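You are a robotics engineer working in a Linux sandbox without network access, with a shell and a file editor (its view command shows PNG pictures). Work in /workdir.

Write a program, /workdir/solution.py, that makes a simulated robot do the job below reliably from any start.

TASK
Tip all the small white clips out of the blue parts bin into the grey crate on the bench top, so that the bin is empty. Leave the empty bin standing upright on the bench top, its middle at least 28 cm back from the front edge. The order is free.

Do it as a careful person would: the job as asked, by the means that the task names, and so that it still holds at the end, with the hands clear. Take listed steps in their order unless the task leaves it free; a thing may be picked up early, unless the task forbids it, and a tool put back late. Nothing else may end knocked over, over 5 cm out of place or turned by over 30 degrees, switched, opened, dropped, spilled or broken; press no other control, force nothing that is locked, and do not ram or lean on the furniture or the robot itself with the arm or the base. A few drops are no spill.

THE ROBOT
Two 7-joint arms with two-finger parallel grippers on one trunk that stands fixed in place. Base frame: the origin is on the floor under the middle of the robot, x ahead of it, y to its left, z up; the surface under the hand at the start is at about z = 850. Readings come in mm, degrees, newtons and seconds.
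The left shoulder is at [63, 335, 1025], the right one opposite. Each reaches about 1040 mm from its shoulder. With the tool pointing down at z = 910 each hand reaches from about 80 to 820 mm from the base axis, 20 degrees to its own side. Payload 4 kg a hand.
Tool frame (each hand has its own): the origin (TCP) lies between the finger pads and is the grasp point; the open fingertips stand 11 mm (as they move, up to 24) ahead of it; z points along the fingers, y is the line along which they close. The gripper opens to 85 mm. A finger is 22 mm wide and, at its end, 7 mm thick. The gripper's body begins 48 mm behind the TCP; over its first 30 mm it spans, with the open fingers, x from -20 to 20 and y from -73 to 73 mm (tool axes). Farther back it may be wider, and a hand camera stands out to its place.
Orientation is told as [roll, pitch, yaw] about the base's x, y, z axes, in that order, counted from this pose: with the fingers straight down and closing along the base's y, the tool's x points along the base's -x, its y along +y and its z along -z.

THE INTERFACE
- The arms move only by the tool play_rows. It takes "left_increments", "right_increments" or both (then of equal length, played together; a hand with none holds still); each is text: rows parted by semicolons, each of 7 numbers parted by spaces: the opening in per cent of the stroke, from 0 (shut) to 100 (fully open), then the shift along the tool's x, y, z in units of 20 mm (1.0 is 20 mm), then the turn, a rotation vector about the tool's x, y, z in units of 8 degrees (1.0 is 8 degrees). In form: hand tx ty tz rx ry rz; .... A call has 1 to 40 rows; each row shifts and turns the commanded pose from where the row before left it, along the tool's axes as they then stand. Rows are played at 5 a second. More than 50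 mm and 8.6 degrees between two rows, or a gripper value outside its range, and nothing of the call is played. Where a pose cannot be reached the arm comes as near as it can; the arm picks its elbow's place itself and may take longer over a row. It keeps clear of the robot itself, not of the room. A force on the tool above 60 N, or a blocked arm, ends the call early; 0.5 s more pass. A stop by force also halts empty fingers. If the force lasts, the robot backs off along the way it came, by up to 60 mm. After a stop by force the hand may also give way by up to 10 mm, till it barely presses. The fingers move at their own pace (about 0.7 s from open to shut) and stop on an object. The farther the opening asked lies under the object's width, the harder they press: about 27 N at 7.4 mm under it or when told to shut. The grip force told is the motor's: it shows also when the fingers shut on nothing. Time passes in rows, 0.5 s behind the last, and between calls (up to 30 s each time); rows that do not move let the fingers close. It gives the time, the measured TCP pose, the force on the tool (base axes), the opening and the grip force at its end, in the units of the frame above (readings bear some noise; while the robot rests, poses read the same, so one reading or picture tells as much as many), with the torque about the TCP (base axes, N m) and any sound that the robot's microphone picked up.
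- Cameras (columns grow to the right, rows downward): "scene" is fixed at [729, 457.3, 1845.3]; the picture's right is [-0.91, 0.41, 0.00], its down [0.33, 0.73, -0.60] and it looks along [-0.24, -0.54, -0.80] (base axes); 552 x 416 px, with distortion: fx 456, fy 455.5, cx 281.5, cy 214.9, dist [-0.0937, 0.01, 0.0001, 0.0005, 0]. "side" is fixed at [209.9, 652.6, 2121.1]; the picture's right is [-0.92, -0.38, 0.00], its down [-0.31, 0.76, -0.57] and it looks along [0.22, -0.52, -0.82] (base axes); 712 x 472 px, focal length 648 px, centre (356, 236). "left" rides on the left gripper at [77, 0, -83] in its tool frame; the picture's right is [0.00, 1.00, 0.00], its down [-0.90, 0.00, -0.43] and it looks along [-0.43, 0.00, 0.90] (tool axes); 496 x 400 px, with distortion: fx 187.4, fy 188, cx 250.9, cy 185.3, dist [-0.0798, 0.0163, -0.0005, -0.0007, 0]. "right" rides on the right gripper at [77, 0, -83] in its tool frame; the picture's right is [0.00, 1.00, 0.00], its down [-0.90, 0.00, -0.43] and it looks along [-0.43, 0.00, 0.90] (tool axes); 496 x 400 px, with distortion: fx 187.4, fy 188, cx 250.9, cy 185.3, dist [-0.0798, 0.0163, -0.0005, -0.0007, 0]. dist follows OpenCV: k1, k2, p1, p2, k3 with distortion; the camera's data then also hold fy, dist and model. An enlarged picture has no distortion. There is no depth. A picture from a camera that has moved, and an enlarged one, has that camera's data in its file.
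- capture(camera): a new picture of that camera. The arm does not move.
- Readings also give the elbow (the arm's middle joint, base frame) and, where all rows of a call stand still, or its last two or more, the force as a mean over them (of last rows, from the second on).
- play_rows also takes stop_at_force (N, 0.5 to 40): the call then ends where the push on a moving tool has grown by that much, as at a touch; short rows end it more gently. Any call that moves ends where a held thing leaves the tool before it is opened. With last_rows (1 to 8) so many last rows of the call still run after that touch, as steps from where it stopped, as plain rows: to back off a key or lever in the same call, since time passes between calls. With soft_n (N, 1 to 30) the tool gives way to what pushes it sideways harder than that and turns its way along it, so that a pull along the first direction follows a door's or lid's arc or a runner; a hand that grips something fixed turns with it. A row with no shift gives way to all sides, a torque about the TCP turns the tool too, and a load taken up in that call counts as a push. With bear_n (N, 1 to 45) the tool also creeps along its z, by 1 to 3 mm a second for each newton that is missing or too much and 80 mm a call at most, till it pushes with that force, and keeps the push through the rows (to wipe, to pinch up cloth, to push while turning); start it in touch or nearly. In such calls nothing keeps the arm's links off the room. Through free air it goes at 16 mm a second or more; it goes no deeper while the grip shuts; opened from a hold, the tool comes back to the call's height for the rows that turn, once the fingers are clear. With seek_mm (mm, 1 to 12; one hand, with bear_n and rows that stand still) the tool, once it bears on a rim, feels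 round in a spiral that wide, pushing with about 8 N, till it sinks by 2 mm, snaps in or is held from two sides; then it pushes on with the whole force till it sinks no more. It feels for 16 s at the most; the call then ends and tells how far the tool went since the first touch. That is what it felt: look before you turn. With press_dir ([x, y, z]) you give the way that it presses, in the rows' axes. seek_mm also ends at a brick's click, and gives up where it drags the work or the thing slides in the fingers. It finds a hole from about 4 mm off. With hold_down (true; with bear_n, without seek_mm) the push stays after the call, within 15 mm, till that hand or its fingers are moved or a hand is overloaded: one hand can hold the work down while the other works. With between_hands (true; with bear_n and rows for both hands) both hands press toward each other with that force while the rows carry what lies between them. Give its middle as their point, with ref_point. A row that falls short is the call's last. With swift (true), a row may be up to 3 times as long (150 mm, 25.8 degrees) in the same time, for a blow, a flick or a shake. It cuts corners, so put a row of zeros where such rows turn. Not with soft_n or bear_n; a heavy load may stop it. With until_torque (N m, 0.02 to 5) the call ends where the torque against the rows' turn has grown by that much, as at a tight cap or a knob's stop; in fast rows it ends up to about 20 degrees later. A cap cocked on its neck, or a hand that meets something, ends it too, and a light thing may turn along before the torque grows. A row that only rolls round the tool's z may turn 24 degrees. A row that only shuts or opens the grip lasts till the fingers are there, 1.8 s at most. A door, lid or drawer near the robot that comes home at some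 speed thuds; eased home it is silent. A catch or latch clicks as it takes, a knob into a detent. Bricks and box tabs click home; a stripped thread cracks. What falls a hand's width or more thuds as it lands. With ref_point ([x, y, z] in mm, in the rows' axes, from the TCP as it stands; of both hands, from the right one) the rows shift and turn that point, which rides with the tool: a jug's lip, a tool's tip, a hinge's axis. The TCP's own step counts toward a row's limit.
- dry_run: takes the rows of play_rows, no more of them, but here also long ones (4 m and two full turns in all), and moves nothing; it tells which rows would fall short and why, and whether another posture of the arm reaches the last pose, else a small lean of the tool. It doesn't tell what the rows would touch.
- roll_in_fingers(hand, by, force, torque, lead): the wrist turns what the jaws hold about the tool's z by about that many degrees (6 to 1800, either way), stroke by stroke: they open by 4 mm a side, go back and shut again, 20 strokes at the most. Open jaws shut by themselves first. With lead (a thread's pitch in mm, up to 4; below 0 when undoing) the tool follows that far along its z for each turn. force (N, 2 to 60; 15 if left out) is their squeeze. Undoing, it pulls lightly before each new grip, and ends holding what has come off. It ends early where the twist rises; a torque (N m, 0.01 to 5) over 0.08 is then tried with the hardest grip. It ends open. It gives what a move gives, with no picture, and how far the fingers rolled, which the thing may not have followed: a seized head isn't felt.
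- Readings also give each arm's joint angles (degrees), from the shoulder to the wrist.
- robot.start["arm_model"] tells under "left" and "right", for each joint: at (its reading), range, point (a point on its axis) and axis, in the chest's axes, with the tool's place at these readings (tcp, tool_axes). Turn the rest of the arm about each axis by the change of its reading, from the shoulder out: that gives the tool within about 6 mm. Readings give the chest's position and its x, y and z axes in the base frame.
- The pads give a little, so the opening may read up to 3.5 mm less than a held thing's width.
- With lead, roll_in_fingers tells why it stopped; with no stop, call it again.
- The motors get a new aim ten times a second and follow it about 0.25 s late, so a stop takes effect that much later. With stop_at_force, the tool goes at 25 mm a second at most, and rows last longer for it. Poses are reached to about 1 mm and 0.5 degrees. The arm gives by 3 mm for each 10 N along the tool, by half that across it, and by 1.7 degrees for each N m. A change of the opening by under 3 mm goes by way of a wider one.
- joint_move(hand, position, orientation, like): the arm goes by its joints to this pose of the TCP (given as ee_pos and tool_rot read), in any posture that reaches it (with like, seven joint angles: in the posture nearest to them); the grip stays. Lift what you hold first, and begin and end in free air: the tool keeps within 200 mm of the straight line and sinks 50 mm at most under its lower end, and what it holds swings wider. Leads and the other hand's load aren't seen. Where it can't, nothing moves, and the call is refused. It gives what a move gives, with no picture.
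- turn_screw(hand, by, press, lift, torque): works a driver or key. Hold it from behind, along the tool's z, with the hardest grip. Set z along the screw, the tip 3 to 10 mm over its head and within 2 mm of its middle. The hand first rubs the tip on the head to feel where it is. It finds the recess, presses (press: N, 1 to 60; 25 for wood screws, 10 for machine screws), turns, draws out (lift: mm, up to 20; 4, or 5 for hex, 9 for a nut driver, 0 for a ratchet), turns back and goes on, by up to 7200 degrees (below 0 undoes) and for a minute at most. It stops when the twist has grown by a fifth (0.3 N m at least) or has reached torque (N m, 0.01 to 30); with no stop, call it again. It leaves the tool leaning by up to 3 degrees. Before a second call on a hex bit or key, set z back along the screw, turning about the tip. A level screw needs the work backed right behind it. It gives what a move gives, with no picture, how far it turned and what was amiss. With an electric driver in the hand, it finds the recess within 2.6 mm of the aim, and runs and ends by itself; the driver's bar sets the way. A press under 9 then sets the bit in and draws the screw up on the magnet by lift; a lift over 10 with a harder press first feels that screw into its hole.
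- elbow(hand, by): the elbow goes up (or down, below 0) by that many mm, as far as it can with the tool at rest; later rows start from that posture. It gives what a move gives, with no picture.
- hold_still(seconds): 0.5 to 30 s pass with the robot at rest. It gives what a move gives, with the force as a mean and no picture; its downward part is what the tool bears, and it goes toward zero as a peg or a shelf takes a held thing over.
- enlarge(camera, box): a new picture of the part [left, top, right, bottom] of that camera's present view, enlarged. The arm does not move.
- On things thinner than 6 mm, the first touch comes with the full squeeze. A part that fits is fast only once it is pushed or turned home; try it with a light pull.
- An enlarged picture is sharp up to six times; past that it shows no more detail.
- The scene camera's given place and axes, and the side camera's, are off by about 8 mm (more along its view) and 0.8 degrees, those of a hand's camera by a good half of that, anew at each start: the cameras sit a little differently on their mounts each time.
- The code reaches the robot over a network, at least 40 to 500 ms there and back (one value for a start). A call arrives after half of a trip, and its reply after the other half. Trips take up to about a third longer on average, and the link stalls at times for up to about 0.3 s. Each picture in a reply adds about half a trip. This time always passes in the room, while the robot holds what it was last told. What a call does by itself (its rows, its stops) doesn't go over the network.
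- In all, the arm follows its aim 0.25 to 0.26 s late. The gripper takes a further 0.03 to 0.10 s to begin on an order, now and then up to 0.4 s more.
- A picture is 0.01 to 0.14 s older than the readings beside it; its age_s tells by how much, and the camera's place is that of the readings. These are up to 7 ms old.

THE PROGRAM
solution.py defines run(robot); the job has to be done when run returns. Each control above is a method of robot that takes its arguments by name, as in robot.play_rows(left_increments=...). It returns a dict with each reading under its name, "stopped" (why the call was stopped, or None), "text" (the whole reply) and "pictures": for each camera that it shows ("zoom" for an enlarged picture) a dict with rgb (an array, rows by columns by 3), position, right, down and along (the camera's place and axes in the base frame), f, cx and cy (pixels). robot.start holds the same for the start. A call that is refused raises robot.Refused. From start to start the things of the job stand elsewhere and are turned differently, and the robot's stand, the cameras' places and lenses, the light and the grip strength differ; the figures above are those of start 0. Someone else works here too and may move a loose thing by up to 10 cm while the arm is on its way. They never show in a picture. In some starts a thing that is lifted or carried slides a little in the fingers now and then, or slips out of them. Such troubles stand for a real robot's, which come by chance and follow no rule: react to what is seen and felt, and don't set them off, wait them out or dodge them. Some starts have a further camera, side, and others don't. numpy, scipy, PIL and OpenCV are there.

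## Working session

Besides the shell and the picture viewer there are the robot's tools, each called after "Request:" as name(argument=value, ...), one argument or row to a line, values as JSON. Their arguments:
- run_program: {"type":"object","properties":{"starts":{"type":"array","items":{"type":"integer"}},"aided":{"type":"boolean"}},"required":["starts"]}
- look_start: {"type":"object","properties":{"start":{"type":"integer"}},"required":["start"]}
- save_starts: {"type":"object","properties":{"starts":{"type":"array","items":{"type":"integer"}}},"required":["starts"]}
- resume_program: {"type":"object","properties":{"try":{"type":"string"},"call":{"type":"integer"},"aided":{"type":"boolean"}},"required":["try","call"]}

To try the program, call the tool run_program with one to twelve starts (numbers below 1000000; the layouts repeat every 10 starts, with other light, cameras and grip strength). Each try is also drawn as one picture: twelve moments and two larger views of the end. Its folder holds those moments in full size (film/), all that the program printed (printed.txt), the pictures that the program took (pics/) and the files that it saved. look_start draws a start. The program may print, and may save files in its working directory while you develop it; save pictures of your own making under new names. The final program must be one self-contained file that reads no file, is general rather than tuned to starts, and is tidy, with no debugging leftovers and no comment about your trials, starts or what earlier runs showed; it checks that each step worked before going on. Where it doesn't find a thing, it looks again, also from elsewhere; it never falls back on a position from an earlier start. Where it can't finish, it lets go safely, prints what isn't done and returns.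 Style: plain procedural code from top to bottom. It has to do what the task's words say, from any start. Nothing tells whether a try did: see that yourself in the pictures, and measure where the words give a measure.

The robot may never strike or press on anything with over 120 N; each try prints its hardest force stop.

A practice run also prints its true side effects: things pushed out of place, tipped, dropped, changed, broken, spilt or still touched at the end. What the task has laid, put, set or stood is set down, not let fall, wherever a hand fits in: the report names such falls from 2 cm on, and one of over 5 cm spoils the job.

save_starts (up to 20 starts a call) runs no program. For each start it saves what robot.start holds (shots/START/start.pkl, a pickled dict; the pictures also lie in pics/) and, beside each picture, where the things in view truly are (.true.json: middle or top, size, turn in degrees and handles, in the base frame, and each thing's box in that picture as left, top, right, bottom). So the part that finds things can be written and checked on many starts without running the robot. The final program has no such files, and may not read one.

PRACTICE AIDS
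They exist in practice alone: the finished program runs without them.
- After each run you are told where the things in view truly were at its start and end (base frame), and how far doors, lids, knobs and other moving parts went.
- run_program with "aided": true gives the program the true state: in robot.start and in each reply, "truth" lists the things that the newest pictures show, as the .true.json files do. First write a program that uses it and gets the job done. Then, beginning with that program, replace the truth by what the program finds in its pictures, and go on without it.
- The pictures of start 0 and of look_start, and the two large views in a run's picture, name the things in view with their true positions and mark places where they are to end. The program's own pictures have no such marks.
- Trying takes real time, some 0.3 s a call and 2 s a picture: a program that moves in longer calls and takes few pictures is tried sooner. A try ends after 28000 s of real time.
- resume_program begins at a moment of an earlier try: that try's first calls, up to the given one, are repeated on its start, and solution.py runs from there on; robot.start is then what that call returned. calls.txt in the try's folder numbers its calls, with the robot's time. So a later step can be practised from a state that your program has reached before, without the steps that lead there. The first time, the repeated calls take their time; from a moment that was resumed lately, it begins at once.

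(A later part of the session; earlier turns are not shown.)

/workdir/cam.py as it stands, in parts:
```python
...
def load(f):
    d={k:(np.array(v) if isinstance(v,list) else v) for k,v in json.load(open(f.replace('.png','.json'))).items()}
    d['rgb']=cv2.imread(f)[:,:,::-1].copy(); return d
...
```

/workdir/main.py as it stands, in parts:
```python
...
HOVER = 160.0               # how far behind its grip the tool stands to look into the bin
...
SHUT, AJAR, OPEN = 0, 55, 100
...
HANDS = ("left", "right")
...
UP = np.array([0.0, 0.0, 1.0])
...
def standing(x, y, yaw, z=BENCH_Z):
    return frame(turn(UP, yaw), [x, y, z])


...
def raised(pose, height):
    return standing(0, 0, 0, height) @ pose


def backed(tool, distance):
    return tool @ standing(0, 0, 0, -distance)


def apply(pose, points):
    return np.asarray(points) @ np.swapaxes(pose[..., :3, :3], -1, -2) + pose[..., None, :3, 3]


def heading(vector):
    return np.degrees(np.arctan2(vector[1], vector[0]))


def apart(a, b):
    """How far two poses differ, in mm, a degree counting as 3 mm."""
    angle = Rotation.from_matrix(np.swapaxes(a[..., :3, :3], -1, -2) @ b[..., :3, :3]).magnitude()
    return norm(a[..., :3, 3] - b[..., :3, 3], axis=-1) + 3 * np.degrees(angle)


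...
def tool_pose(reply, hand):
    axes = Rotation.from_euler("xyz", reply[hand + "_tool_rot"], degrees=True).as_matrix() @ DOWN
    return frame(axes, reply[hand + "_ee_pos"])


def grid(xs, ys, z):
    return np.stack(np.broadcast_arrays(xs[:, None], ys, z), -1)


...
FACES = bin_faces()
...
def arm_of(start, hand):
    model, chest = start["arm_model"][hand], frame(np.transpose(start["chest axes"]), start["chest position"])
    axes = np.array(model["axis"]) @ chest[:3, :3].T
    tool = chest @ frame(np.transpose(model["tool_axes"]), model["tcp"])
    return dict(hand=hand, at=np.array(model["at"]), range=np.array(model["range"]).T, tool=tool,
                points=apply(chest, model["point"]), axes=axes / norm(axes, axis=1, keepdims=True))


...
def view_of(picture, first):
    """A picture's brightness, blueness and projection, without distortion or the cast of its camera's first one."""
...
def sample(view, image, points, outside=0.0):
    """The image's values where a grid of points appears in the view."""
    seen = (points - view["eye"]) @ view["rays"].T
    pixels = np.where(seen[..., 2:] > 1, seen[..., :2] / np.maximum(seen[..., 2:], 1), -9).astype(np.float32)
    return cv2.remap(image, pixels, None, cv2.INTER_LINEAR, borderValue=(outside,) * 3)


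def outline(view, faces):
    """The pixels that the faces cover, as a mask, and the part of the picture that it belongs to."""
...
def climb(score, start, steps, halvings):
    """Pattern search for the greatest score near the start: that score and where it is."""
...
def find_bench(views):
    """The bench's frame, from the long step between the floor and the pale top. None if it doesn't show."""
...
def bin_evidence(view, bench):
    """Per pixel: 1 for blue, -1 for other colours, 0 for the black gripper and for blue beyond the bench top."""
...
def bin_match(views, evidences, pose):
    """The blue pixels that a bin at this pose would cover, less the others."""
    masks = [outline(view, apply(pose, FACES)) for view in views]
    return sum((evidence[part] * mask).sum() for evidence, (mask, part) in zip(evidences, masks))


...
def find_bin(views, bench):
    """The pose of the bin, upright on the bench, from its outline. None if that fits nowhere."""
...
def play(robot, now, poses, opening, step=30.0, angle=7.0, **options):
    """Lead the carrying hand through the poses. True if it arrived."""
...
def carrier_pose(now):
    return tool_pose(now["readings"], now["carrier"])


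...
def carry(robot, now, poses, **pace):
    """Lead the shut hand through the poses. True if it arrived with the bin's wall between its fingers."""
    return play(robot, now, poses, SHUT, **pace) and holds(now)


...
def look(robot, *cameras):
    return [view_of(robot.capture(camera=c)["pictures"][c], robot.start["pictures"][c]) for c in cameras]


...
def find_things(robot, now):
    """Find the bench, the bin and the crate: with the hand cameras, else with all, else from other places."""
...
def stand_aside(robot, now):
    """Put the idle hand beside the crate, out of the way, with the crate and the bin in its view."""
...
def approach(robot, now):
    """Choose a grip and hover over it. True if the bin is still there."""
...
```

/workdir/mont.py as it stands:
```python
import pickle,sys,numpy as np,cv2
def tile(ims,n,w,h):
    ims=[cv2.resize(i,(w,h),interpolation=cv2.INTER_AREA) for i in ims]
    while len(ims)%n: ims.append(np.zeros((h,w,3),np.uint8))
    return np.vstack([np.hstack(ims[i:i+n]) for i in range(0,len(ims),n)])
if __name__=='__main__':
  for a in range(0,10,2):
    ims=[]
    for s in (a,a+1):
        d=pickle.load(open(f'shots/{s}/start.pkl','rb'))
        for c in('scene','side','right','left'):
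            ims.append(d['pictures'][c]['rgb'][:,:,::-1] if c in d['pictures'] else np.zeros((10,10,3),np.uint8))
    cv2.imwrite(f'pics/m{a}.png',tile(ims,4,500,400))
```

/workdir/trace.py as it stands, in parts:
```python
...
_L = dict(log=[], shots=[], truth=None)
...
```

View /workdir/pics/v.png

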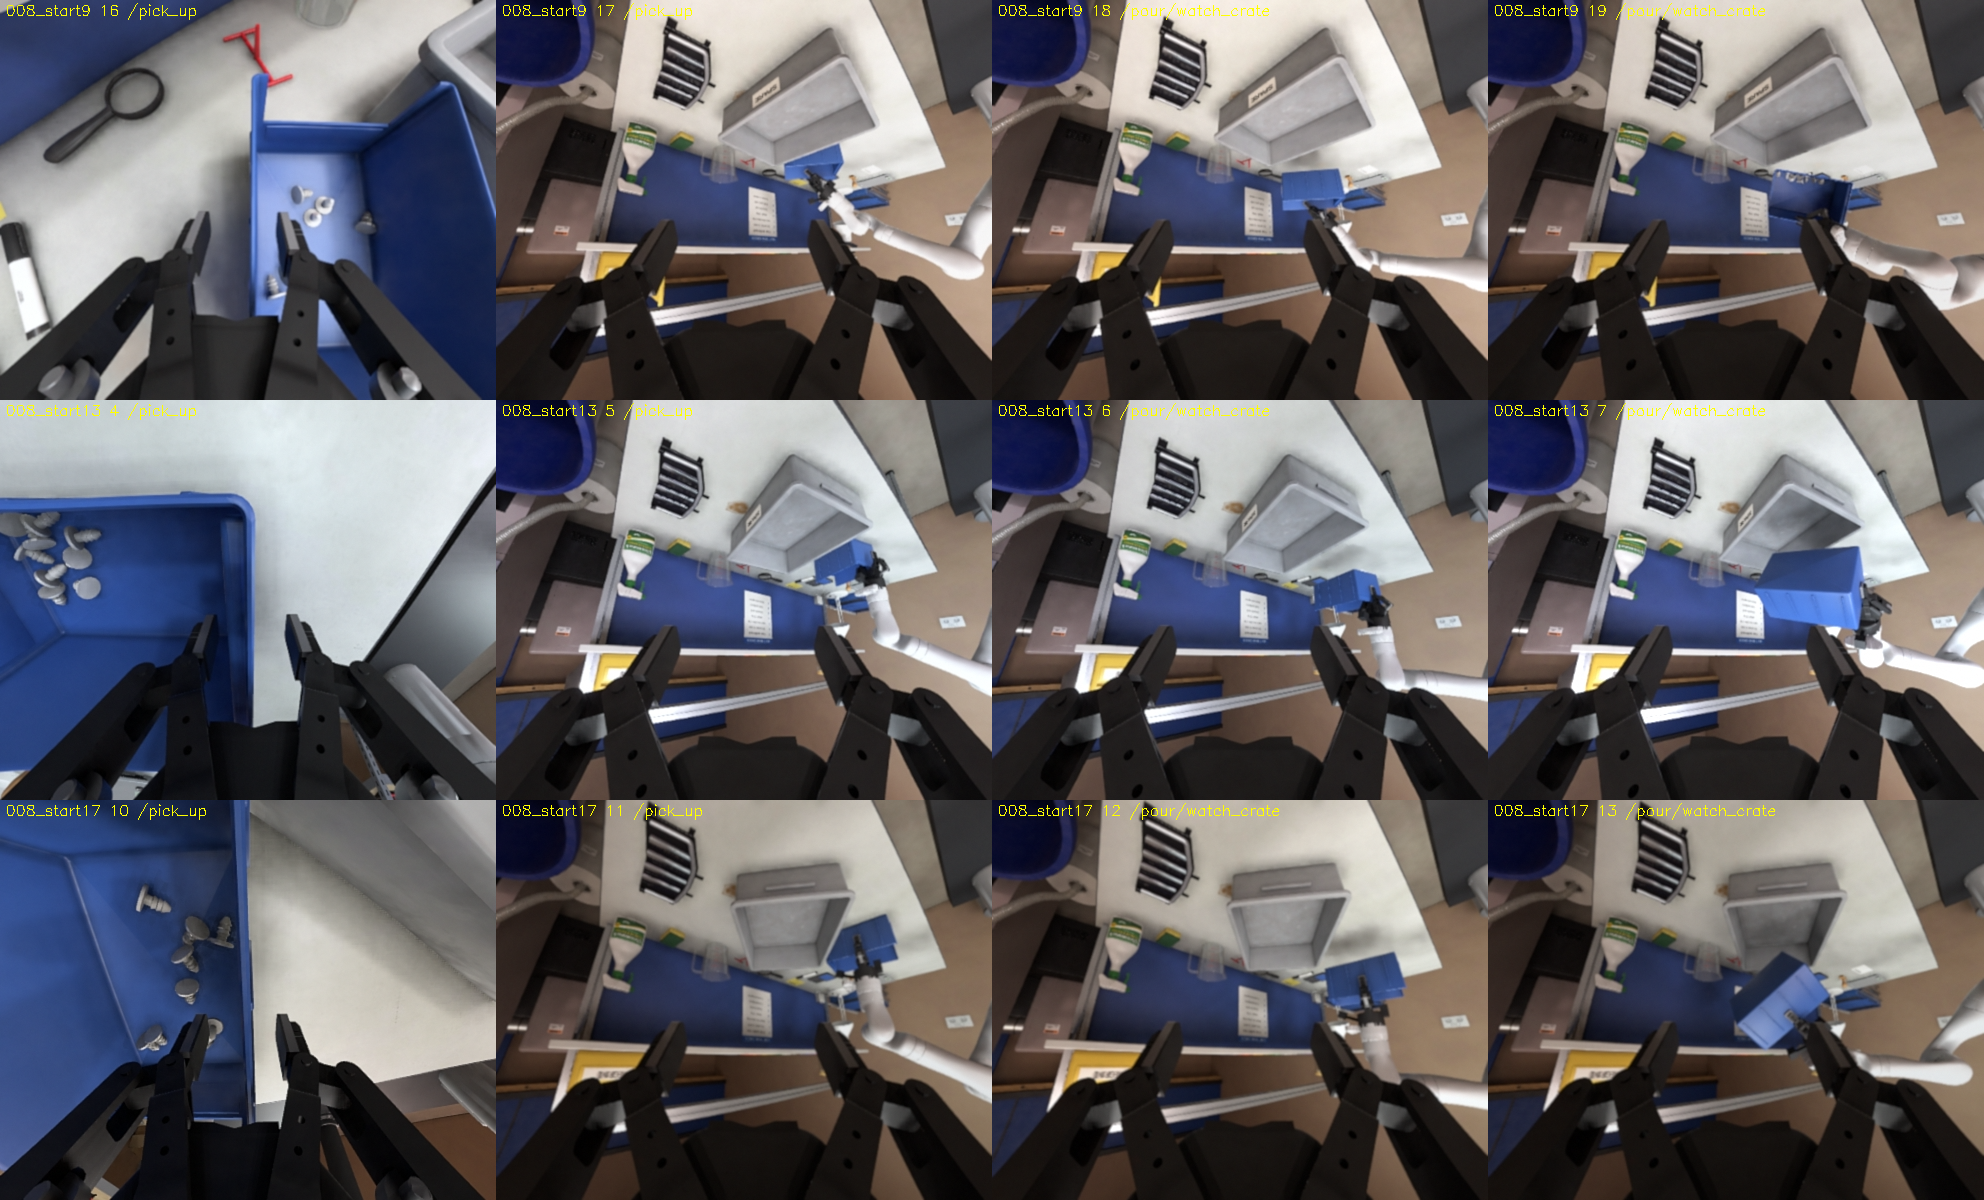

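```bash
cd /workdir && cat > s1.py <<'E'
import re,sys,glob,ast
for d in sorted(glob.glob(sys.argv[1])):
    try: L=open(d+'/trace.txt').read().split('\n')
    except: continue
    out=[]
    for l in L:
        if l.startswith('>') and l.split()[1] in('pick_up','pour','set_down'): out.append('|'+l.split()[1][:2])
        m=re.search(r" w ([\d.]+) Fz (\S+) \('bin', \[(.*?)\], (\S+), (\S+), 'rel', \[\[(.*?)\]",l)
        if m and float(m[1])<30:
            r=[int(float(x)) for x in m[6].split(',')]
            out.append('%d,%d%s'%(r[0],r[2],'' if 1<float(m[1])<5 else '(w%s)'%m[1]))
    print(d[5:],' '.join(out))
E
python3 s1.py 'runs/00[78]*'
```

```text
007_start1 |pi -17,32 -17,34 -17,34 |po -17,34 -17,32 -17,32 -18,32 -17,32 -18,34 -18,34 |se -18,34 -17,33 -18,33
007_start2 |pi -38,34 -39,36 -39,36 |po -39,36 -38,34 -38,34 -38,34 -38,34 -40,36 |se -39,37 -38,35 -39,35
007_start3 |pi -2,28 -1,31 -1,31 |po -1,31 -1,28 -1,31 |se -1,31 -1,29 -1,29
007_start4 |pi -35,35 -36,38 -35,38 |po -35,37 -35,35 -35,36 -35,36 -34,35 -36,38 -37,38 |se -36,38 -35,35 -36,36
007_start5 |pi -11,36 -12,39 -12,38 |po -12,38 -11,35 -11,36 -11,36 -11,36 -12,39 -12,39 |se -12,39 -11,36 -12,36
007_start6 |pi -45,27 -46,31 -47,33 |po -48,37 -48,35 -45,33 -45,35 |po -48,43 -50,42 -50,42 -49,42 -52,49 |po -53,51 -50,44 -42,35 -40,30 |se -40,30 -39,29 -39,28 |pi -32,37 -32,40 -32,40 |po |po |po |se -35,44 -35,42 -35,42 |pi -34,35 -35,37 -35,37 |po |po |po |se -37,40 -36,39 -36,38 |pi -41,31 -56,49 -59,56 |po |po |po |se -58,55 -57,51 -57,51 |pi -36,34 -37,35 -37,36 |po -42,43 -41,42 -38,38 -39,40 -39,40 |po |po |se -39,40 -38,39 -39,38 |pi -33,36 -44,50 -128,151(w0.2) |pi -35,34 -36,36 -36,37 |po |po |po |se -36,36 -36,34 -36,35 |pi -37,33 -39,35 -135,149(w0.0)
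007_start7 |pi 3,26 4,28 3,27 |po 3,27 3,26 3,27 |se 3,28 3,27 3,27
007_start8 |pi 4,27 3,52 0,176(w0.2) |pi 5,25 5,28 5,27 |po 3,34 3,33 -1,40 |se -1,51 -1,50 1,49
007_start9 |pi -35,35 -35,37 -36,36 |po -35,37 -32,43 -32,43 -32,43 -27,42 -23,45 |se -23,45 -24,45 -26,41 |pi -73,2 -74,4 -156,107(w0.0) |pi -16,33 -17,34 -17,34 |po -18,40 -17,40 -16,38 -15,38 -9,31 -4,36 |se -4,36 -5,36 -6,35
008_start11 |pi 9,24 10,94(w0.1) |pi |pi -9,31 -9,32 -9,32 |po -9,33 -6,28 -8,37 |se -8,36 -7,36 -8,35
008_start12 |pi |pi -4,25 -4,28 -4,28 |po -4,28 -5,25 -4,28 |se -4,28 -4,25 -4,26
008_start13 |pi 8,24 8,27 8,27 |po 7,27 7,24 8,27 |se 8,27 8,25 8,25
008_start14 |pi -10,31 -12,36 -14,41 |po -14,38 -13,37 -15,42 |se -16,42 -14,39 -15,40
008_start15 |pi |pi |pi |pi |pi |pi |pi |pi
008_start17 |pi 4,23 4,24 11,171(w0.0) |pi 4,23 4,26 5,26 |po 0,33 0,31 -3,34 |se -4,34 -4,34 -3,34
008_start18 |pi -3,24 -4,25 -3,26 |po -4,26 -4,25 -3,26 |se -3,26 -3,24 -3,25
008_start20 |pi |pi -16,30 -16,33 -15,33 |po -15,33 -16,32 -18,53 |se -18,53 -21,49 -22,49
008_start6 |pi -9,32 -18,71(w18.0) |pi |pi |pi |pi |pi |pi |pi
008_start9 |pi |pi -12,31 -23,66 -53,173(w0.0) |pi -33,33 -34,35 -35,35 |po -35,38 -30,40 -34,46 |se -35,46 -36,47 -39,42
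```

```bash
cd /workdir && cat > e2.py <<'E'
from main import *
import pickle,glob,sys
np.set_printoptions(precision=0,suppress=True,linewidth=200)
rng=np.random.default_rng(0)
def refit(views,bench,pose,mode):
    ev=[bin_evidence(v,bench) for v in views]
    if mode: ev=[e/max(outline(v,apply(pose,FACES))[0].sum(),500)**mode for v,e in zip(views,ev)]
    return pose@standing(*climb(lambda p:bin_match(views,ev,pose@standing(*p,0)),(0,0,0),(12,12,4),3)[1],0)
for d in sorted(glob.glob('runs/008*')):
    D=pickle.load(open(d+'/shots.pkl','rb')); S=D['shots']; st=D['start']
    V=lambda i:view_of(S[i]['pics'][S[i]['k']['camera']],st['pictures'][S[i]['k']['camera']])
    bench=find_bench([V(0),V(1)]); n=0
    for i,s in enumerate(S):
        if s['stage']=='/pick_up' and s['k']['camera']=='left' and n<2:
            n+=1
            exp=find_bin([V(i-2),V(i-1)],bench); views=[V(i),V(i+1)]
            out=[]
            for mode in (0,0.5,1):
                r=[apart(refit(views,bench,exp,mode),exp)]
                tool=tool_pose(s['read'],'left'); along=np.cross(tool[:3,1],UP)
                for off in (-70,-40,40,70):
                    e=exp.copy(); e[:3,3]+=along*off
                    r.append(apart(refit(views,bench,e,mode),e))
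                out.append(np.array(r))
            print(d[5:],i,*out)
E
python3 e2.py
```

```text
008_start11 4 [  6. 111. 100.  55.  91.] [  6. 111.  66.  55.  91.] [12. 72. 39. 55. 91.]
008_start11 10 [  3. 139.  94.  52.  85.] [  3. 139.  42.  52.  85.] [ 6. 75. 42. 53. 85.]
008_start12 4 [ 6. 75. 45. 39. 72.] [ 6. 75. 45. 39. 69.] [13. 72. 57. 45. 69.]
008_start12 10 [12. 87. 76. 27. 57.] [12. 87. 51. 27. 57.] [ 15. 115.  57.  43.  75.]
008_start13 4 [  6. 114.  69.  59.  91.] [  6. 114.  69.  59.  91.] [ 6. 66. 87. 48. 85.]
008_start14 4 [ 3. 72. 42. 42. 72.] [ 3. 75. 42. 42. 72.] [ 3. 72. 45. 45. 75.]
008_start15 4 [ 9. 72. 48. 39. 69.] [ 9. 72. 54. 39. 69.] [ 9. 72. 51. 45. 78.]
008_start15 10 [ 9. 72. 48. 39. 81.] [ 6. 72. 48. 39. 81.] [ 6. 84. 48. 49. 84.]
008_start17 4 [ 0. 75. 42. 39. 69.] [ 3. 72. 45. 39. 69.] [ 7. 69. 42. 48. 78.]
008_start17 10 [ 3. 75. 45. 42. 72.] [ 3. 72. 42. 48. 75.] [ 4. 66. 36. 42. 78.]
008_start18 4 [18. 87. 60. 27. 63.] [18. 84. 57. 30. 63.] [ 6. 78. 48. 33. 66.]
008_start20 4 [  6. 111.  42.  54.  88.] [  9. 111.  45.  48.  87.] [ 6. 75. 45. 45. 75.]
008_start20 10 [ 0. 75. 45. 39. 69.] [ 0. 75. 45. 48. 78.] [ 3. 66. 36. 48. 78.]
008_start6 4 [17. 66. 37. 57. 87.] [17. 66. 37. 57. 87.] [12. 57. 27. 57. 87.]
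008_start6 10 [23. 81. 51. 28. 57.] [18. 73. 39. 45. 82.] [16. 63. 33. 57. 87.]
008_start9 4 [ 7. 75. 49. 36. 70.] [ 7. 75. 45. 36. 66.] [ 13. 137.  41.  46.  72.]
008_start9 10 [ 9. 76. 46. 37. 67.] [ 9. 76. 50. 37. 67.] [13. 91. 35. 47. 73.]
```

```bash
cd /workdir && cat > dev1.py <<'E'

def run(robot):
    now = dict(arms={hand: arm_of(robot.start, hand) for hand in HANDS}, readings=robot.start,
               bench=None, tipped=False, empty=False)
    if not find_things(robot, now): return
    now["carrier"], now["watcher"] = HANDS
    if not (stand_aside(robot, now) and approach(robot, now)): return
    grasp = now["bin"] @ now["grip"]
    import pickle; pickle.dump(dict(bin=now['bin'],grip=now['grip'],bench=now['bench']), open('plan.pkl','wb'))
    if not (play(robot, now, [backed(grasp, HOVER / 2)], AJAR) and play(robot, now, [grasp], AJAR, stop_at_force=8)): return
    for s in (0, 14, 26):
        g = raised(grasp, s)
        play(robot, now, [g], AJAR)
        if not carry(robot, now, [g]): return
        if s == 0:
            _L['stage'] = 'shut'; look(robot, 'left', 'right')
        if not carry(robot, now, [raised(g, 45)], step=10): return
        _L['stage'] = 'lift%d' % s; look(robot, 'left')
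        play(robot, now, [raised(g, -10)], SHUT, step=4, stop_at_force=5)
        play(robot, now, [carrier_pose(now)], AJAR)
    g = grasp.copy(); g[:3, 3] += 35 * np.cross(grasp[:3, 1], UP) * (1 if abs(now['grip'][1,3])<10 else np.sign(np.cross(grasp[:3, 1], UP) @ -now['bin'][:3,0]))
    play(robot, now, [g], AJAR, stop_at_force=8); carry(robot, now, [g]); _L['stage'] = 'off'; look(robot, 'left', 'right')
E
cat main.py dev1.py trace.py > solution.py
```

```text
(no output)
```

Request:
run_program(
  starts=[0,1,2,3,4,5,7,12,13,15],
  aided=true,
)

```text
start 0: the program ran to its end; ended at 60 s after 32 calls; force stops 0; side effects: clip bin is still touched; picture: runs/009_start0/film.png
truly, at the start (base frame, mm): clips bin middle [508.0, 194.0, 912.0], turned 67.0 degrees; grey crate middle [532.0, -212.0, 910.0], turned 146.0 degrees; white trim clip middle [575.0, 98.0, 861.0], turned 36.0 degrees; white trim clip middle [575.0, 134.0, 861.0], turned -147.0 degrees; white trim clip middle [541.0, 113.0, 861.0], turned -49.0 degrees; white trim clip middle [546.0, 152.0, 861.0], turned 60.0 degrees; white trim clip middle [561.0, 117.0, 861.0], turned 177.0 degrees; white trim clip middle [594.0, 174.0, 861.0], turned 165.0 degrees; white trim clip middle [516.0, 140.0, 861.0], turned -168.0 degrees; white trim clip middle [558.0, 176.0, 861.0], turned -125.0 degrees; white trim clip middle [573.0, 153.0, 861.0], turned -46.0 degrees; checking bench top [720.0, 20.0, 850.0], turned -90.0 degrees
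truly, at the end (base frame, mm): clips bin middle [511.0, 198.0, 913.0], turned 67.0 degrees; grey crate middle [532.0, -212.0, 910.0], turned 146.0 degrees; white trim clip middle [578.0, 102.0, 861.0], turned 37.0 degrees; white trim clip middle [577.0, 136.0, 861.0], turned -142.0 degrees; white trim clip middle [542.0, 117.0, 861.0], turned -55.0 degrees; white trim clip middle [552.0, 145.0, 861.0], turned -58.0 degrees; white trim clip middle [562.0, 120.0, 861.0], turned 171.0 degrees; white trim clip middle [599.0, 177.0, 861.0], turned 162.0 degrees; white trim clip middle [516.0, 141.0, 861.0], turned -138.0 degrees; white trim clip middle [559.0, 168.0, 861.0], turned 117.0 degrees; white trim clip middle [575.0, 155.0, 861.0], turned 0.0 degrees; checking bench top [720.0, 20.0, 850.0], turned -90.0 degrees; batch card middle [570.0, 490.0, 850.0], turned -86.0 degrees; rubber stamp middle [690.0, 500.0, 889.0], turned -90.0 degrees; ink pad middle [820.0, 370.0, 858.0], turned -90.0 degrees; marker pen middle [850.0, 250.0, 859.0], turned -10.0 degrees

start 1: the program ran to its end; ended at 73 s after 32 calls; force stops 0; side effects: clip bin is still touched; picture: runs/009_start1/film.png
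truly, at the start (base frame, mm): clips bin middle [589.0, 259.0, 912.0], turned 79.0 degrees; grey crate middle [654.0, -187.0, 910.0], turned 82.0 degrees; white trim clip middle [675.0, 180.0, 861.0], turned 48.0 degrees; white trim clip middle [668.0, 215.0, 861.0], turned -134.0 degrees; white trim clip middle [638.0, 187.0, 861.0], turned -37.0 degrees; white trim clip middle [635.0, 226.0, 861.0], turned 73.0 degrees; white trim clip middle [657.0, 195.0, 861.0], turned -170.0 degrees; white trim clip middle [677.0, 258.0, 861.0], turned 178.0 degrees; white trim clip middle [609.0, 208.0, 861.0], turned -156.0 degrees; white trim clip middle [642.0, 252.0, 861.0], turned -112.0 degrees; white trim clip middle [661.0, 233.0, 861.0], turned -34.0 degrees; checking bench top [770.0, 70.0, 850.0], turned -90.0 degrees
truly, at the end (base frame, mm): clips bin middle [591.0, 260.0, 913.0], turned 79.0 degrees; grey crate middle [654.0, -187.0, 910.0], turned 82.0 degrees; white trim clip middle [678.0, 183.0, 861.0], turned 40.0 degrees; white trim clip middle [675.0, 219.0, 861.0], turned -134.0 degrees; white trim clip middle [640.0, 189.0, 861.0], turned -42.0 degrees; white trim clip middle [646.0, 217.0, 861.0], turned -43.0 degrees; white trim clip middle [658.0, 197.0, 861.0], turned 180.0 degrees; white trim clip middle [685.0, 259.0, 861.0], turned 164.0 degrees; white trim clip middle [610.0, 207.0, 861.0], turned -134.0 degrees; white trim clip middle [674.0, 265.0, 861.0], turned 121.0 degrees; white trim clip middle [663.0, 235.0, 861.0], turned -34.0 degrees; checking bench top [770.0, 70.0, 850.0], turned -90.0 degrees; batch card middle [620.0, 540.0, 850.0], turned -86.0 degrees; rubber stamp middle [740.0, 550.0, 889.0], turned -90.0 degrees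; ink pad middle [870.0, 420.0, 858.0], turned -90.0 degrees; marker pen middle [900.0, 300.0, 859.0], turned -10.0 degrees

start 2: the program ran to its end; ended at 60 s after 32 calls; force stops 0; side effects: clip bin is still touched; picture: runs/009_start2/film.png
truly, at the start (base frame, mm): clips bin middle [650.0, 209.0, 912.0], turned 111.0 degrees; grey crate middle [625.0, -182.0, 910.0], turned 130.0 degrees; white trim clip middle [765.0, 186.0, 861.0], turned 80.0 degrees; white trim clip middle [740.0, 212.0, 861.0], turned -103.0 degrees; white trim clip middle [730.0, 173.0, 861.0], turned -5.0 degrees; white trim clip middle [706.0, 205.0, 861.0], turned 104.0 degrees; white trim clip middle [741.0, 190.0, 861.0], turned -139.0 degrees; white trim clip middle [725.0, 254.0, 861.0], turned -151.0 degrees; white trim clip middle [694.0, 175.0, 861.0], turned -124.0 degrees; white trim clip middle [699.0, 231.0, 861.0], turned -81.0 degrees; white trim clip middle [725.0, 224.0, 861.0], turned -2.0 degrees; checking bench top [770.0, 70.0, 850.0], turned -90.0 degrees
truly, at the end (base frame, mm): clips bin middle [653.0, 214.0, 913.0], turned 112.0 degrees; grey crate middle [625.0, -182.0, 910.0], turned 130.0 degrees; white trim clip middle [770.0, 197.0, 861.0], turned 77.0 degrees; white trim clip middle [746.0, 227.0, 861.0], turned -103.0 degrees; white trim clip middle [736.0, 180.0, 861.0], turned 18.0 degrees; white trim clip middle [729.0, 208.0, 861.0], turned -12.0 degrees; white trim clip middle [747.0, 200.0, 861.0], turned -155.0 degrees; white trim clip middle [734.0, 264.0, 861.0], turned -154.0 degrees; white trim clip middle [701.0, 177.0, 861.0], turned -87.0 degrees; white trim clip middle [714.0, 226.0, 861.0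], turned 159.0 degrees; white trim clip middle [729.0, 231.0, 861.0], turned 6.0 degrees; checking bench top [770.0, 70.0, 850.0], turned -90.0 degrees; batch card middle [620.0, 540.0, 850.0], turned -86.0 degrees; marker pen middle [900.0, 300.0, 859.0], turned -10.0 degrees; ink pad middle [870.0, 420.0, 858.0], turned -90.0 degrees; rubber stamp middle [740.0, 550.0, 889.0], turned -90.0 degrees

start 3: the program ran to its end; ended at 57 s after 32 calls; force stops 0; side effects: clip bin is still touched; picture: runs/009_start3/film.png
truly, at the start (base frame, mm): clips bin middle [589.0, 166.0, 912.0], turned 105.0 degrees; grey crate middle [582.0, -233.0, 910.0], turned 10.0 degrees; white trim clip middle [701.0, 132.0, 861.0], turned 74.0 degrees; white trim clip middle [679.0, 161.0, 861.0], turned -108.0 degrees; white trim clip middle [665.0, 123.0, 861.0], turned -11.0 degrees; white trim clip middle [645.0, 157.0, 861.0], turned 98.0 degrees; white trim clip middle [678.0, 138.0, 861.0], turned -144.0 degrees; white trim clip middle [668.0, 204.0, 861.0], turned -156.0 degrees; white trim clip middle [629.0, 128.0, 861.0], turned -130.0 degrees; white trim clip middle [640.0, 183.0, 861.0], turned -86.0 degrees; white trim clip middle [665.0, 174.0, 861.0], turned -8.0 degrees; checking bench top [770.0, 70.0, 850.0], turned -90.0 degrees
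truly, at the end (base frame, mm): clips bin middle [589.0, 169.0, 912.0], turned 106.0 degrees; grey crate middle [582.0, -233.0, 910.0], turned 10.0 degrees; white trim clip middle [702.0, 138.0, 861.0], turned 72.0 degrees; white trim clip middle [682.0, 172.0, 861.0], turned -106.0 degrees; white trim clip middle [667.0, 126.0, 861.0], turned 10.0 degrees; white trim clip middle [665.0, 155.0, 861.0], turned -32.0 degrees; white trim clip middle [682.0, 145.0, 861.0], turned -156.0 degrees; white trim clip middle [675.0, 210.0, 861.0], turned -161.0 degrees; white trim clip middle [630.0, 131.0, 861.0], turned -120.0 degrees; white trim clip middle [658.0, 210.0, 861.0], turned 98.0 degrees; white trim clip middle [665.0, 178.0, 861.0], turned -3.0 degrees; checking bench top [770.0, 70.0, 850.0], turned -90.0 degrees

start 4: the program ran to its end; ended at 60 s after 32 calls; force stops 0; side effects: clip bin is still touched; picture: runs/009_start4/film.png
truly, at the start (base frame, mm): clips bin middle [665.0, 194.0, 912.0], turned 90.0 degrees; grey crate middle [611.0, -146.0, 910.0], turned -109.0 degrees; white trim clip middle [764.0, 132.0, 861.0], turned 59.0 degrees; white trim clip middle [750.0, 165.0, 861.0], turned -124.0 degrees; white trim clip middle [727.0, 132.0, 861.0], turned -26.0 degrees; white trim clip middle [716.0, 170.0, 861.0], turned 83.0 degrees; white trim clip middle [744.0, 144.0, 861.0], turned -160.0 degrees; white trim clip middle [752.0, 209.0, 861.0], turned -172.0 degrees; white trim clip middle [694.0, 147.0, 861.0], turned -145.0 degrees; white trim clip middle [718.0, 197.0, 861.0], turned -102.0 degrees; white trim clip middle [740.0, 181.0, 861.0], turned -23.0 degrees; checking bench top [770.0, 20.0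, 850.0], turned -90.0 degrees
truly, at the end (base frame, mm): clips bin middle [667.0, 193.0, 913.0], turned 91.0 degrees; grey crate middle [611.0, -146.0, 910.0], turned -109.0 degrees; white trim clip middle [772.0, 139.0, 861.0], turned 52.0 degrees; white trim clip middle [759.0, 174.0, 861.0], turned -132.0 degrees; white trim clip middle [731.0, 132.0, 861.0], turned -6.0 degrees; white trim clip middle [737.0, 160.0, 861.0], turned -40.0 degrees; white trim clip middle [752.0, 146.0, 861.0], turned -170.0 degrees; white trim clip middle [765.0, 212.0, 861.0], turned -180.0 degrees; white trim clip middle [698.0, 143.0, 861.0], turned -111.0 degrees; white trim clip middle [748.0, 216.0, 861.0], turned 146.0 degrees; white trim clip middle [742.0, 184.0, 861.0], turned -25.0 degrees; checking bench top [770.0, 20.0, 850.0], turned -90.0 degrees; batch card middle [620.0, 490.0, 850.0], turned -86.0 degrees; rubber stamp middle [740.0, 500.0, 889.0], turned -90.0 degrees; ink pad middle [870.0, 370.0, 858.0], turned -90.0 degrees; marker pen middle [900.0, 250.0, 859.0], turned -10.0 degrees

start 5: the program ran to its end; ended at 61 s after 32 calls; force stops 0; side effects: clip bin is still touched; picture: runs/009_start5/film.png
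truly, at the start (base frame, mm): clips bin middle [554.0, 171.0, 912.0], turned -65.0 degrees; grey crate middle [569.0, -229.0, 910.0], turned 99.0 degrees; white trim clip middle [438.0, 186.0, 861.0], turned -97.0 degrees; white trim clip middle [464.0, 162.0, 861.0], turned 81.0 degrees; white trim clip middle [472.0, 201.0, 861.0], turned 178.0 degrees; white trim clip middle [498.0, 171.0, 861.0], turned -72.0 degrees; white trim clip middle [462.0, 184.0, 861.0], turned 45.0 degrees; white trim clip middle [482.0, 121.0, 861.0], turned 33.0 degrees; white trim clip middle [508.0, 201.0, 861.0], turned 59.0 degrees; white trim clip middle [507.0, 146.0, 861.0], turned 103.0 degrees; white trim clip middle [480.0, 151.0, 861.0], turned -179.0 degrees; checking bench top [770.0, 20.0, 850.0], turned -90.0 degrees
truly, at the end (base frame, mm): clips bin middle [546.0, 169.0, 913.0], turned -66.0 degrees; grey crate middle [569.0, -229.0, 910.0], turned 99.0 degrees; white trim clip middle [429.0, 185.0, 861.0], turned -96.0 degrees; white trim clip middle [453.0, 156.0, 861.0], turned 87.0 degrees; white trim clip middle [463.0, 200.0, 861.0], turned -162.0 degrees; white trim clip middle [471.0, 173.0, 861.0], turned 173.0 degrees; white trim clip middle [450.0, 181.0, 861.0], turned 40.0 degrees; white trim clip middle [466.0, 117.0, 861.0], turned 20.0 degrees; white trim clip middle [498.0, 202.0, 861.0], turned 91.0 degrees; white trim clip middle [479.0, 116.0, 861.0], turned -17.0 degrees; white trim clip middle [466.0, 151.0, 861.0], turned -104.0 degrees; checking bench top [770.0, 20.0, 850.0], turned -90.0 degrees; batch card middle [620.0, 490.0, 850.0], turned -86.0 degrees; ink pad middle [870.0, 370.0, 858.0], turned -90.0 degrees; marker pen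 middle [900.0, 250.0, 859.0], turned -10.0 degrees; rubber stamp middle [740.0, 500.0, 889.0], turned -90.0 degrees

start 7: the program ran to its end; ended at 62 s after 32 calls; force stops 0; side effects: clip bin is still touched; picture: runs/009_start7/film.png
truly, at the start (base frame, mm): clips bin middle [495.0, 234.0, 912.0], turned -114.0 degrees; grey crate middle [584.0, -145.0, 910.0], turned 47.0 degrees; white trim clip middle [429.0, 330.0, 861.0], turned -145.0 degrees; white trim clip middle [428.0, 295.0, 861.0], turned 33.0 degrees; white trim clip middle [463.0, 315.0, 861.0], turned 130.0 degrees; white trim clip middle [458.0, 276.0, 861.0], turned -121.0 degrees; white trim clip middle [443.0, 311.0, 861.0], turned -3.0 degrees; white trim clip middle [410.0, 255.0, 861.0], turned -15.0 degrees; white trim clip middle [487.0, 288.0, 861.0], turned 11.0 degrees; white trim clip middle [445.0, 253.0, 861.0], turned 55.0 degrees; white trim clip middle [431.0, 275.0, 861.0], turned 133.0 degrees; checking bench top [720.0, 120.0, 850.0], turned -90.0 degrees
truly, at the end (base frame, mm): clips bin middle [494.0, 226.0, 913.0], turned -113.0 degrees; grey crate middle [584.0, -145.0, 910.0], turned 47.0 degrees; white trim clip middle [428.0, 323.0, 861.0], turned -143.0 degrees; white trim clip middle [430.0, 288.0, 861.0], turned 39.0 degrees; white trim clip middle [462.0, 308.0, 861.0], turned 152.0 degrees; white trim clip middle [453.0, 280.0, 861.0], turned 123.0 degrees; white trim clip middle [444.0, 305.0, 861.0], turned -6.0 degrees; white trim clip middle [405.0, 249.0, 861.0], turned -19.0 degrees; white trim clip middle [490.0, 287.0, 861.0], turned 51.0 degrees; white trim clip middle [445.0, 262.0, 861.0], turned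 -73.0 degrees; white trim clip middle [431.0, 272.0, 861.0], turned -136.0 degrees; checking bench top [720.0, 120.0, 850.0], turned -90.0 degrees; marker pen middle [850.0, 350.0, 859.0], turned -10.0 degrees

start 12: the program ran to its end; ended at 56 s after 32 calls; force stops 0; side effects: clip bin is still touched; picture: runs/009_start12/film.png
truly, at the start (base frame, mm): clips bin middle [650.0, 209.0, 912.0], turned 111.0 degrees; grey crate middle [625.0, -182.0, 910.0], turned 130.0 degrees; white trim clip middle [765.0, 186.0, 861.0], turned 80.0 degrees; white trim clip middle [740.0, 212.0, 861.0], turned -103.0 degrees; white trim clip middle [730.0, 173.0, 861.0], turned -5.0 degrees; white trim clip middle [706.0, 205.0, 861.0], turned 104.0 degrees; white trim clip middle [741.0, 190.0, 861.0], turned -139.0 degrees; white trim clip middle [725.0, 254.0, 861.0], turned -151.0 degrees; white trim clip middle [694.0, 175.0, 861.0], turned -124.0 degrees; white trim clip middle [699.0, 231.0, 861.0], turned -81.0 degrees; white trim clip middle [725.0, 224.0, 861.0], turned -2.0 degrees; checking bench top [770.0, 70.0, 850.0], turned -90.0 degrees
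truly, at the end (base frame, mm): clips bin middle [653.0, 211.0, 913.0], turned 111.0 degrees; grey crate middle [625.0, -182.0, 910.0], turned 130.0 degrees; white trim clip middle [769.0, 193.0, 861.0], turned 75.0 degrees; white trim clip middle [746.0, 224.0, 861.0], turned -104.0 degrees; white trim clip middle [735.0, 176.0, 861.0], turned 18.0 degrees; white trim clip middle [728.0, 204.0, 861.0], turned -12.0 degrees; white trim clip middle [748.0, 195.0, 861.0], turned -149.0 degrees; white trim clip middle [740.0, 263.0, 861.0], turned -170.0 degrees; white trim clip middle [700.0, 176.0, 861.0], turned -91.0 degrees; white trim clip middle [722.0, 260.0, 861.0], turned 161.0 degrees; white trim clip middle [729.0, 228.0, 861.0], turned 4.0 degrees; checking bench top [770.0, 70.0, 850.0], turned -90.0 degrees; batch card middle [620.0, 540.0, 850.0], turned -86.0 degrees; marker pen middle [900.0, 300.0, 859.0], turned -10.0 degrees; ink pad middle [870.0, 420.0, 858.0], turned -90.0 degrees; rubber stamp middle [740.0, 550.0, 889.0], turned -90.0 degrees

start 13: the program ran to its end; ended at 63 s after 32 calls; force stops 0; side effects: clip bin is still touched; picture: runs/009_start13/film.png
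truly, at the start (base frame, mm): clips bin middle [589.0, 166.0, 912.0], turned 105.0 degrees; grey crate middle [582.0, -233.0, 910.0], turned 10.0 degrees; white trim clip middle [701.0, 132.0, 861.0], turned 74.0 degrees; white trim clip middle [679.0, 161.0, 861.0], turned -108.0 degrees; white trim clip middle [665.0, 123.0, 861.0], turned -11.0 degrees; white trim clip middle [645.0, 157.0, 861.0], turned 98.0 degrees; white trim clip middle [678.0, 138.0, 861.0], turned -144.0 degrees; white trim clip middle [668.0, 204.0, 861.0], turned -156.0 degrees; white trim clip middle [629.0, 128.0, 861.0], turned -130.0 degrees; white trim clip middle [640.0, 183.0, 861.0], turned -86.0 degrees; white trim clip middle [665.0, 174.0, 861.0], turned -8.0 degrees; checking bench top [770.0, 70.0, 850.0], turned -90.0 degrees
truly, at the end (base frame, mm): clips bin middle [589.0, 163.0, 912.0], turned 106.0 degrees; grey crate middle [582.0, -233.0, 910.0], turned 10.0 degrees; white trim clip middle [704.0, 137.0, 861.0], turned 71.0 degrees; white trim clip middle [682.0, 167.0, 861.0], turned -107.0 degrees; white trim clip middle [667.0, 121.0, 861.0], turned 11.0 degrees; white trim clip middle [663.0, 150.0, 861.0], turned -15.0 degrees; white trim clip middle [682.0, 139.0, 861.0], turned -154.0 degrees; white trim clip middle [675.0, 205.0, 861.0], turned -169.0 degrees; white trim clip middle [631.0, 127.0, 861.0], turned -139.0 degrees; white trim clip middle [661.0, 206.0, 861.0], turned 155.0 degrees; white trim clip middle [664.0, 175.0, 861.0], turned -14.0 degrees; checking bench top [770.0, 70.0, 850.0], turned -90.0 degrees

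start 15: the program ran to its end; ended at 57 s after 32 calls; force stops 0; side effects: clip bin is still touched; picture: runs/009_start15/film.png
truly, at the start (base frame, mm): clips bin middle [554.0, 171.0, 912.0], turned -65.0 degrees; grey crate middle [569.0, -229.0, 910.0], turned 99.0 degrees; white trim clip middle [438.0, 186.0, 861.0], turned -97.0 degrees; white trim clip middle [464.0, 162.0, 861.0], turned 81.0 degrees; white trim clip middle [472.0, 201.0, 861.0], turned 178.0 degrees; white trim clip middle [498.0, 171.0, 861.0], turned -72.0 degrees; white trim clip middle [462.0, 184.0, 861.0], turned 45.0 degrees; white trim clip middle [482.0, 121.0, 861.0], turned 33.0 degrees; white trim clip middle [508.0, 201.0, 861.0], turned 59.0 degrees; white trim clip middle [507.0, 146.0, 861.0], turned 103.0 degrees; white trim clip middle [480.0, 151.0, 861.0], turned -179.0 degrees; checking bench top [770.0, 20.0, 850.0], turned -90.0 degrees
truly, at the end (base frame, mm): clips bin middle [554.0, 172.0, 913.0], turned -66.0 degrees; grey crate middle [569.0, -229.0, 910.0], turned 99.0 degrees; white trim clip middle [437.0, 185.0, 861.0], turned -99.0 degrees; white trim clip middle [461.0, 159.0, 861.0], turned 85.0 degrees; white trim clip middle [471.0, 204.0, 861.0], turned -162.0 degrees; white trim clip middle [481.0, 176.0, 861.0], turned 173.0 degrees; white trim clip middle [459.0, 185.0, 861.0], turned 37.0 degrees; white trim clip middle [474.0, 120.0, 861.0], turned 26.0 degrees; white trim clip middle [506.0, 207.0, 861.0], turned 93.0 degrees; white trim clip middle [493.0, 158.0, 861.0], turned -26.0 degrees; white trim clip middle [475.0, 155.0, 861.0], turned -104.0 degrees; checking bench top [770.0, 20.0, 850.0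], turned -90.0 degrees; ink pad middle [870.0, 370.0, 858.0], turned -90.0 degrees; batch card middle [620.0, 490.0, 850.0], turned -86.0 degrees; marker pen middle [900.0, 250.0, 859.0], turned -10.0 degrees; rubber stamp middle [740.0, 500.0, 889.0], turned -90.0 degrees
```

```bash
cd /workdir && cat > e3.py <<'E'
from main import *
import pickle,glob,sys
from mont import tile
np.set_printoptions(precision=0,suppress=True,linewidth=200)
def refit(views,bench,pose):
    ev=[bin_evidence(v,bench) for v in views]
    return pose@standing(*climb(lambda p:bin_match(views,ev,pose@standing(*p,0)),(0,0,0),(12,12,4),3)[1],0)
def floor_of(view,pose,margin):
    grey=np.log(view["grey"]+0.05)
    g=cv2.GaussianBlur(grey,(0,0),1.5)-cv2.GaussianBlur(grey,(0,0),4)
    ok=ndimage.minimum_filter(view["blue"]>0.15,9)
    return sample(view,(np.tanh(g*30)*ok).astype(np.float32),apply(pose,grid(np.arange(-140.0-margin,141+margin,2),np.arange(-100.0-margin,101+margin,2),3.0)))
def slide(a,b,pa,pb):
    A=floor_of(a,pa,0)
    sc=np.array([cv2.matchTemplate(floor_of(b,raised(pb,-s),12),A,cv2.TM_CCORR_NORMED).max() for s in range(0,41,4)])
    return sc.argmax()*4,sc
ims=[]
for d in sorted(glob.glob('runs/009*')):
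    D=pickle.load(open(d+'/shots.pkl','rb')); S=D['shots']; st=D['start']; P=pickle.load(open(d+'/plan.pkl','rb'))
    V=lambda i:view_of(S[i]['pics'][S[i]['k']['camera']],st['pictures'][S[i]['k']['camera']])
    T=lambda i:tool_pose(S[i]['read'],'left')
    C=lambda i:np.array(next(t for t in S[i]['truth'] if t['name']=='clips bin')['centre'])-T(i)[:3,3]
    ix={}
    for i,s in enumerate(S): ix.setdefault(s['stage'],i)
    i=ix['shut']; out=[]
    for j in (i,ix['off']):
        e=T(j)@inv(P['grip']); e=standing(e[0,3],e[1,3],heading(e[:,0])); f=refit([V(j),V(j+1)],P['bench'],e); out.append((round(norm((f-e)[:3,3])),round(apart(f,e))))
    for k in ('lift0','lift14','lift26'):
        j=ix[k]; s,sc=slide(V(i),V(j),T(i)@inv(P['grip']),T(j)@inv(P['grip']))
        out.append((round((C(i)-C(j))[2]),int(s),round(float(sc.max()),2),round(float(sc[0]),2)))
    print(d[5:],*out)
    if len(ims)<16:
      for j in (i,ix['lift0'],ix['lift14'],ix['lift26']): ims.append(S[j]['pics']['left']['rgb'][:,:,::-1].copy())
cv2.imwrite('pics/v.png',tile(ims,4,372,300))
E
python3 e3.py
```

```text
009_start0 (6, 12) (42, 54) (4, 4, 0.71, 0.62) (20, 20, 0.59, 0.46) (29, 24, 0.59, 0.26)
009_start1 (3, 9) (51, 60) (6, 4, 0.68, 0.64) (20, 20, 0.64, 0.35) (31, 32, 0.59, 0.32)
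009_start12 (3, 3) (42, 45) (6, 8, 0.73, 0.63) (20, 20, 0.68, 0.44) (34, 36, 0.63, 0.34)
009_start13 (0, 9) (42, 54) (7, 4, 0.77, 0.71) (19, 20, 0.69, 0.39) (31, 24, 0.56, 0.37)
009_start15 (0, 3) (42, 42) (6, 8, 0.73, 0.6) (20, 20, 0.67, 0.48) (32, 32, 0.63, 0.33)
009_start2 (0, 3) (30, 30) (6, 8, 0.72, 0.67) (21, 24, 0.69, 0.45) (32, 32, 0.65, 0.33)
009_start3 (17, 35) (17, 41) (6, 4, 0.72, 0.7) (20, 16, 0.61, 0.35) (33, 32, 0.52, 0.28)
009_start4 (6, 6) (34, 40) (6, 8, 0.78, 0.68) (20, 20, 0.72, 0.42) (32, 32, 0.65, 0.32)
009_start5 (3, 6) (33, 45) (6, 8, 0.72, 0.58) (20, 20, 0.7, 0.39) (32, 32, 0.66, 0.31)
009_start7 (21, 27) (38, 50) (4, 4, 0.5, 0.41) (17, 16, 0.38, 0.36) (30, 32, 0.35, 0.28)
```

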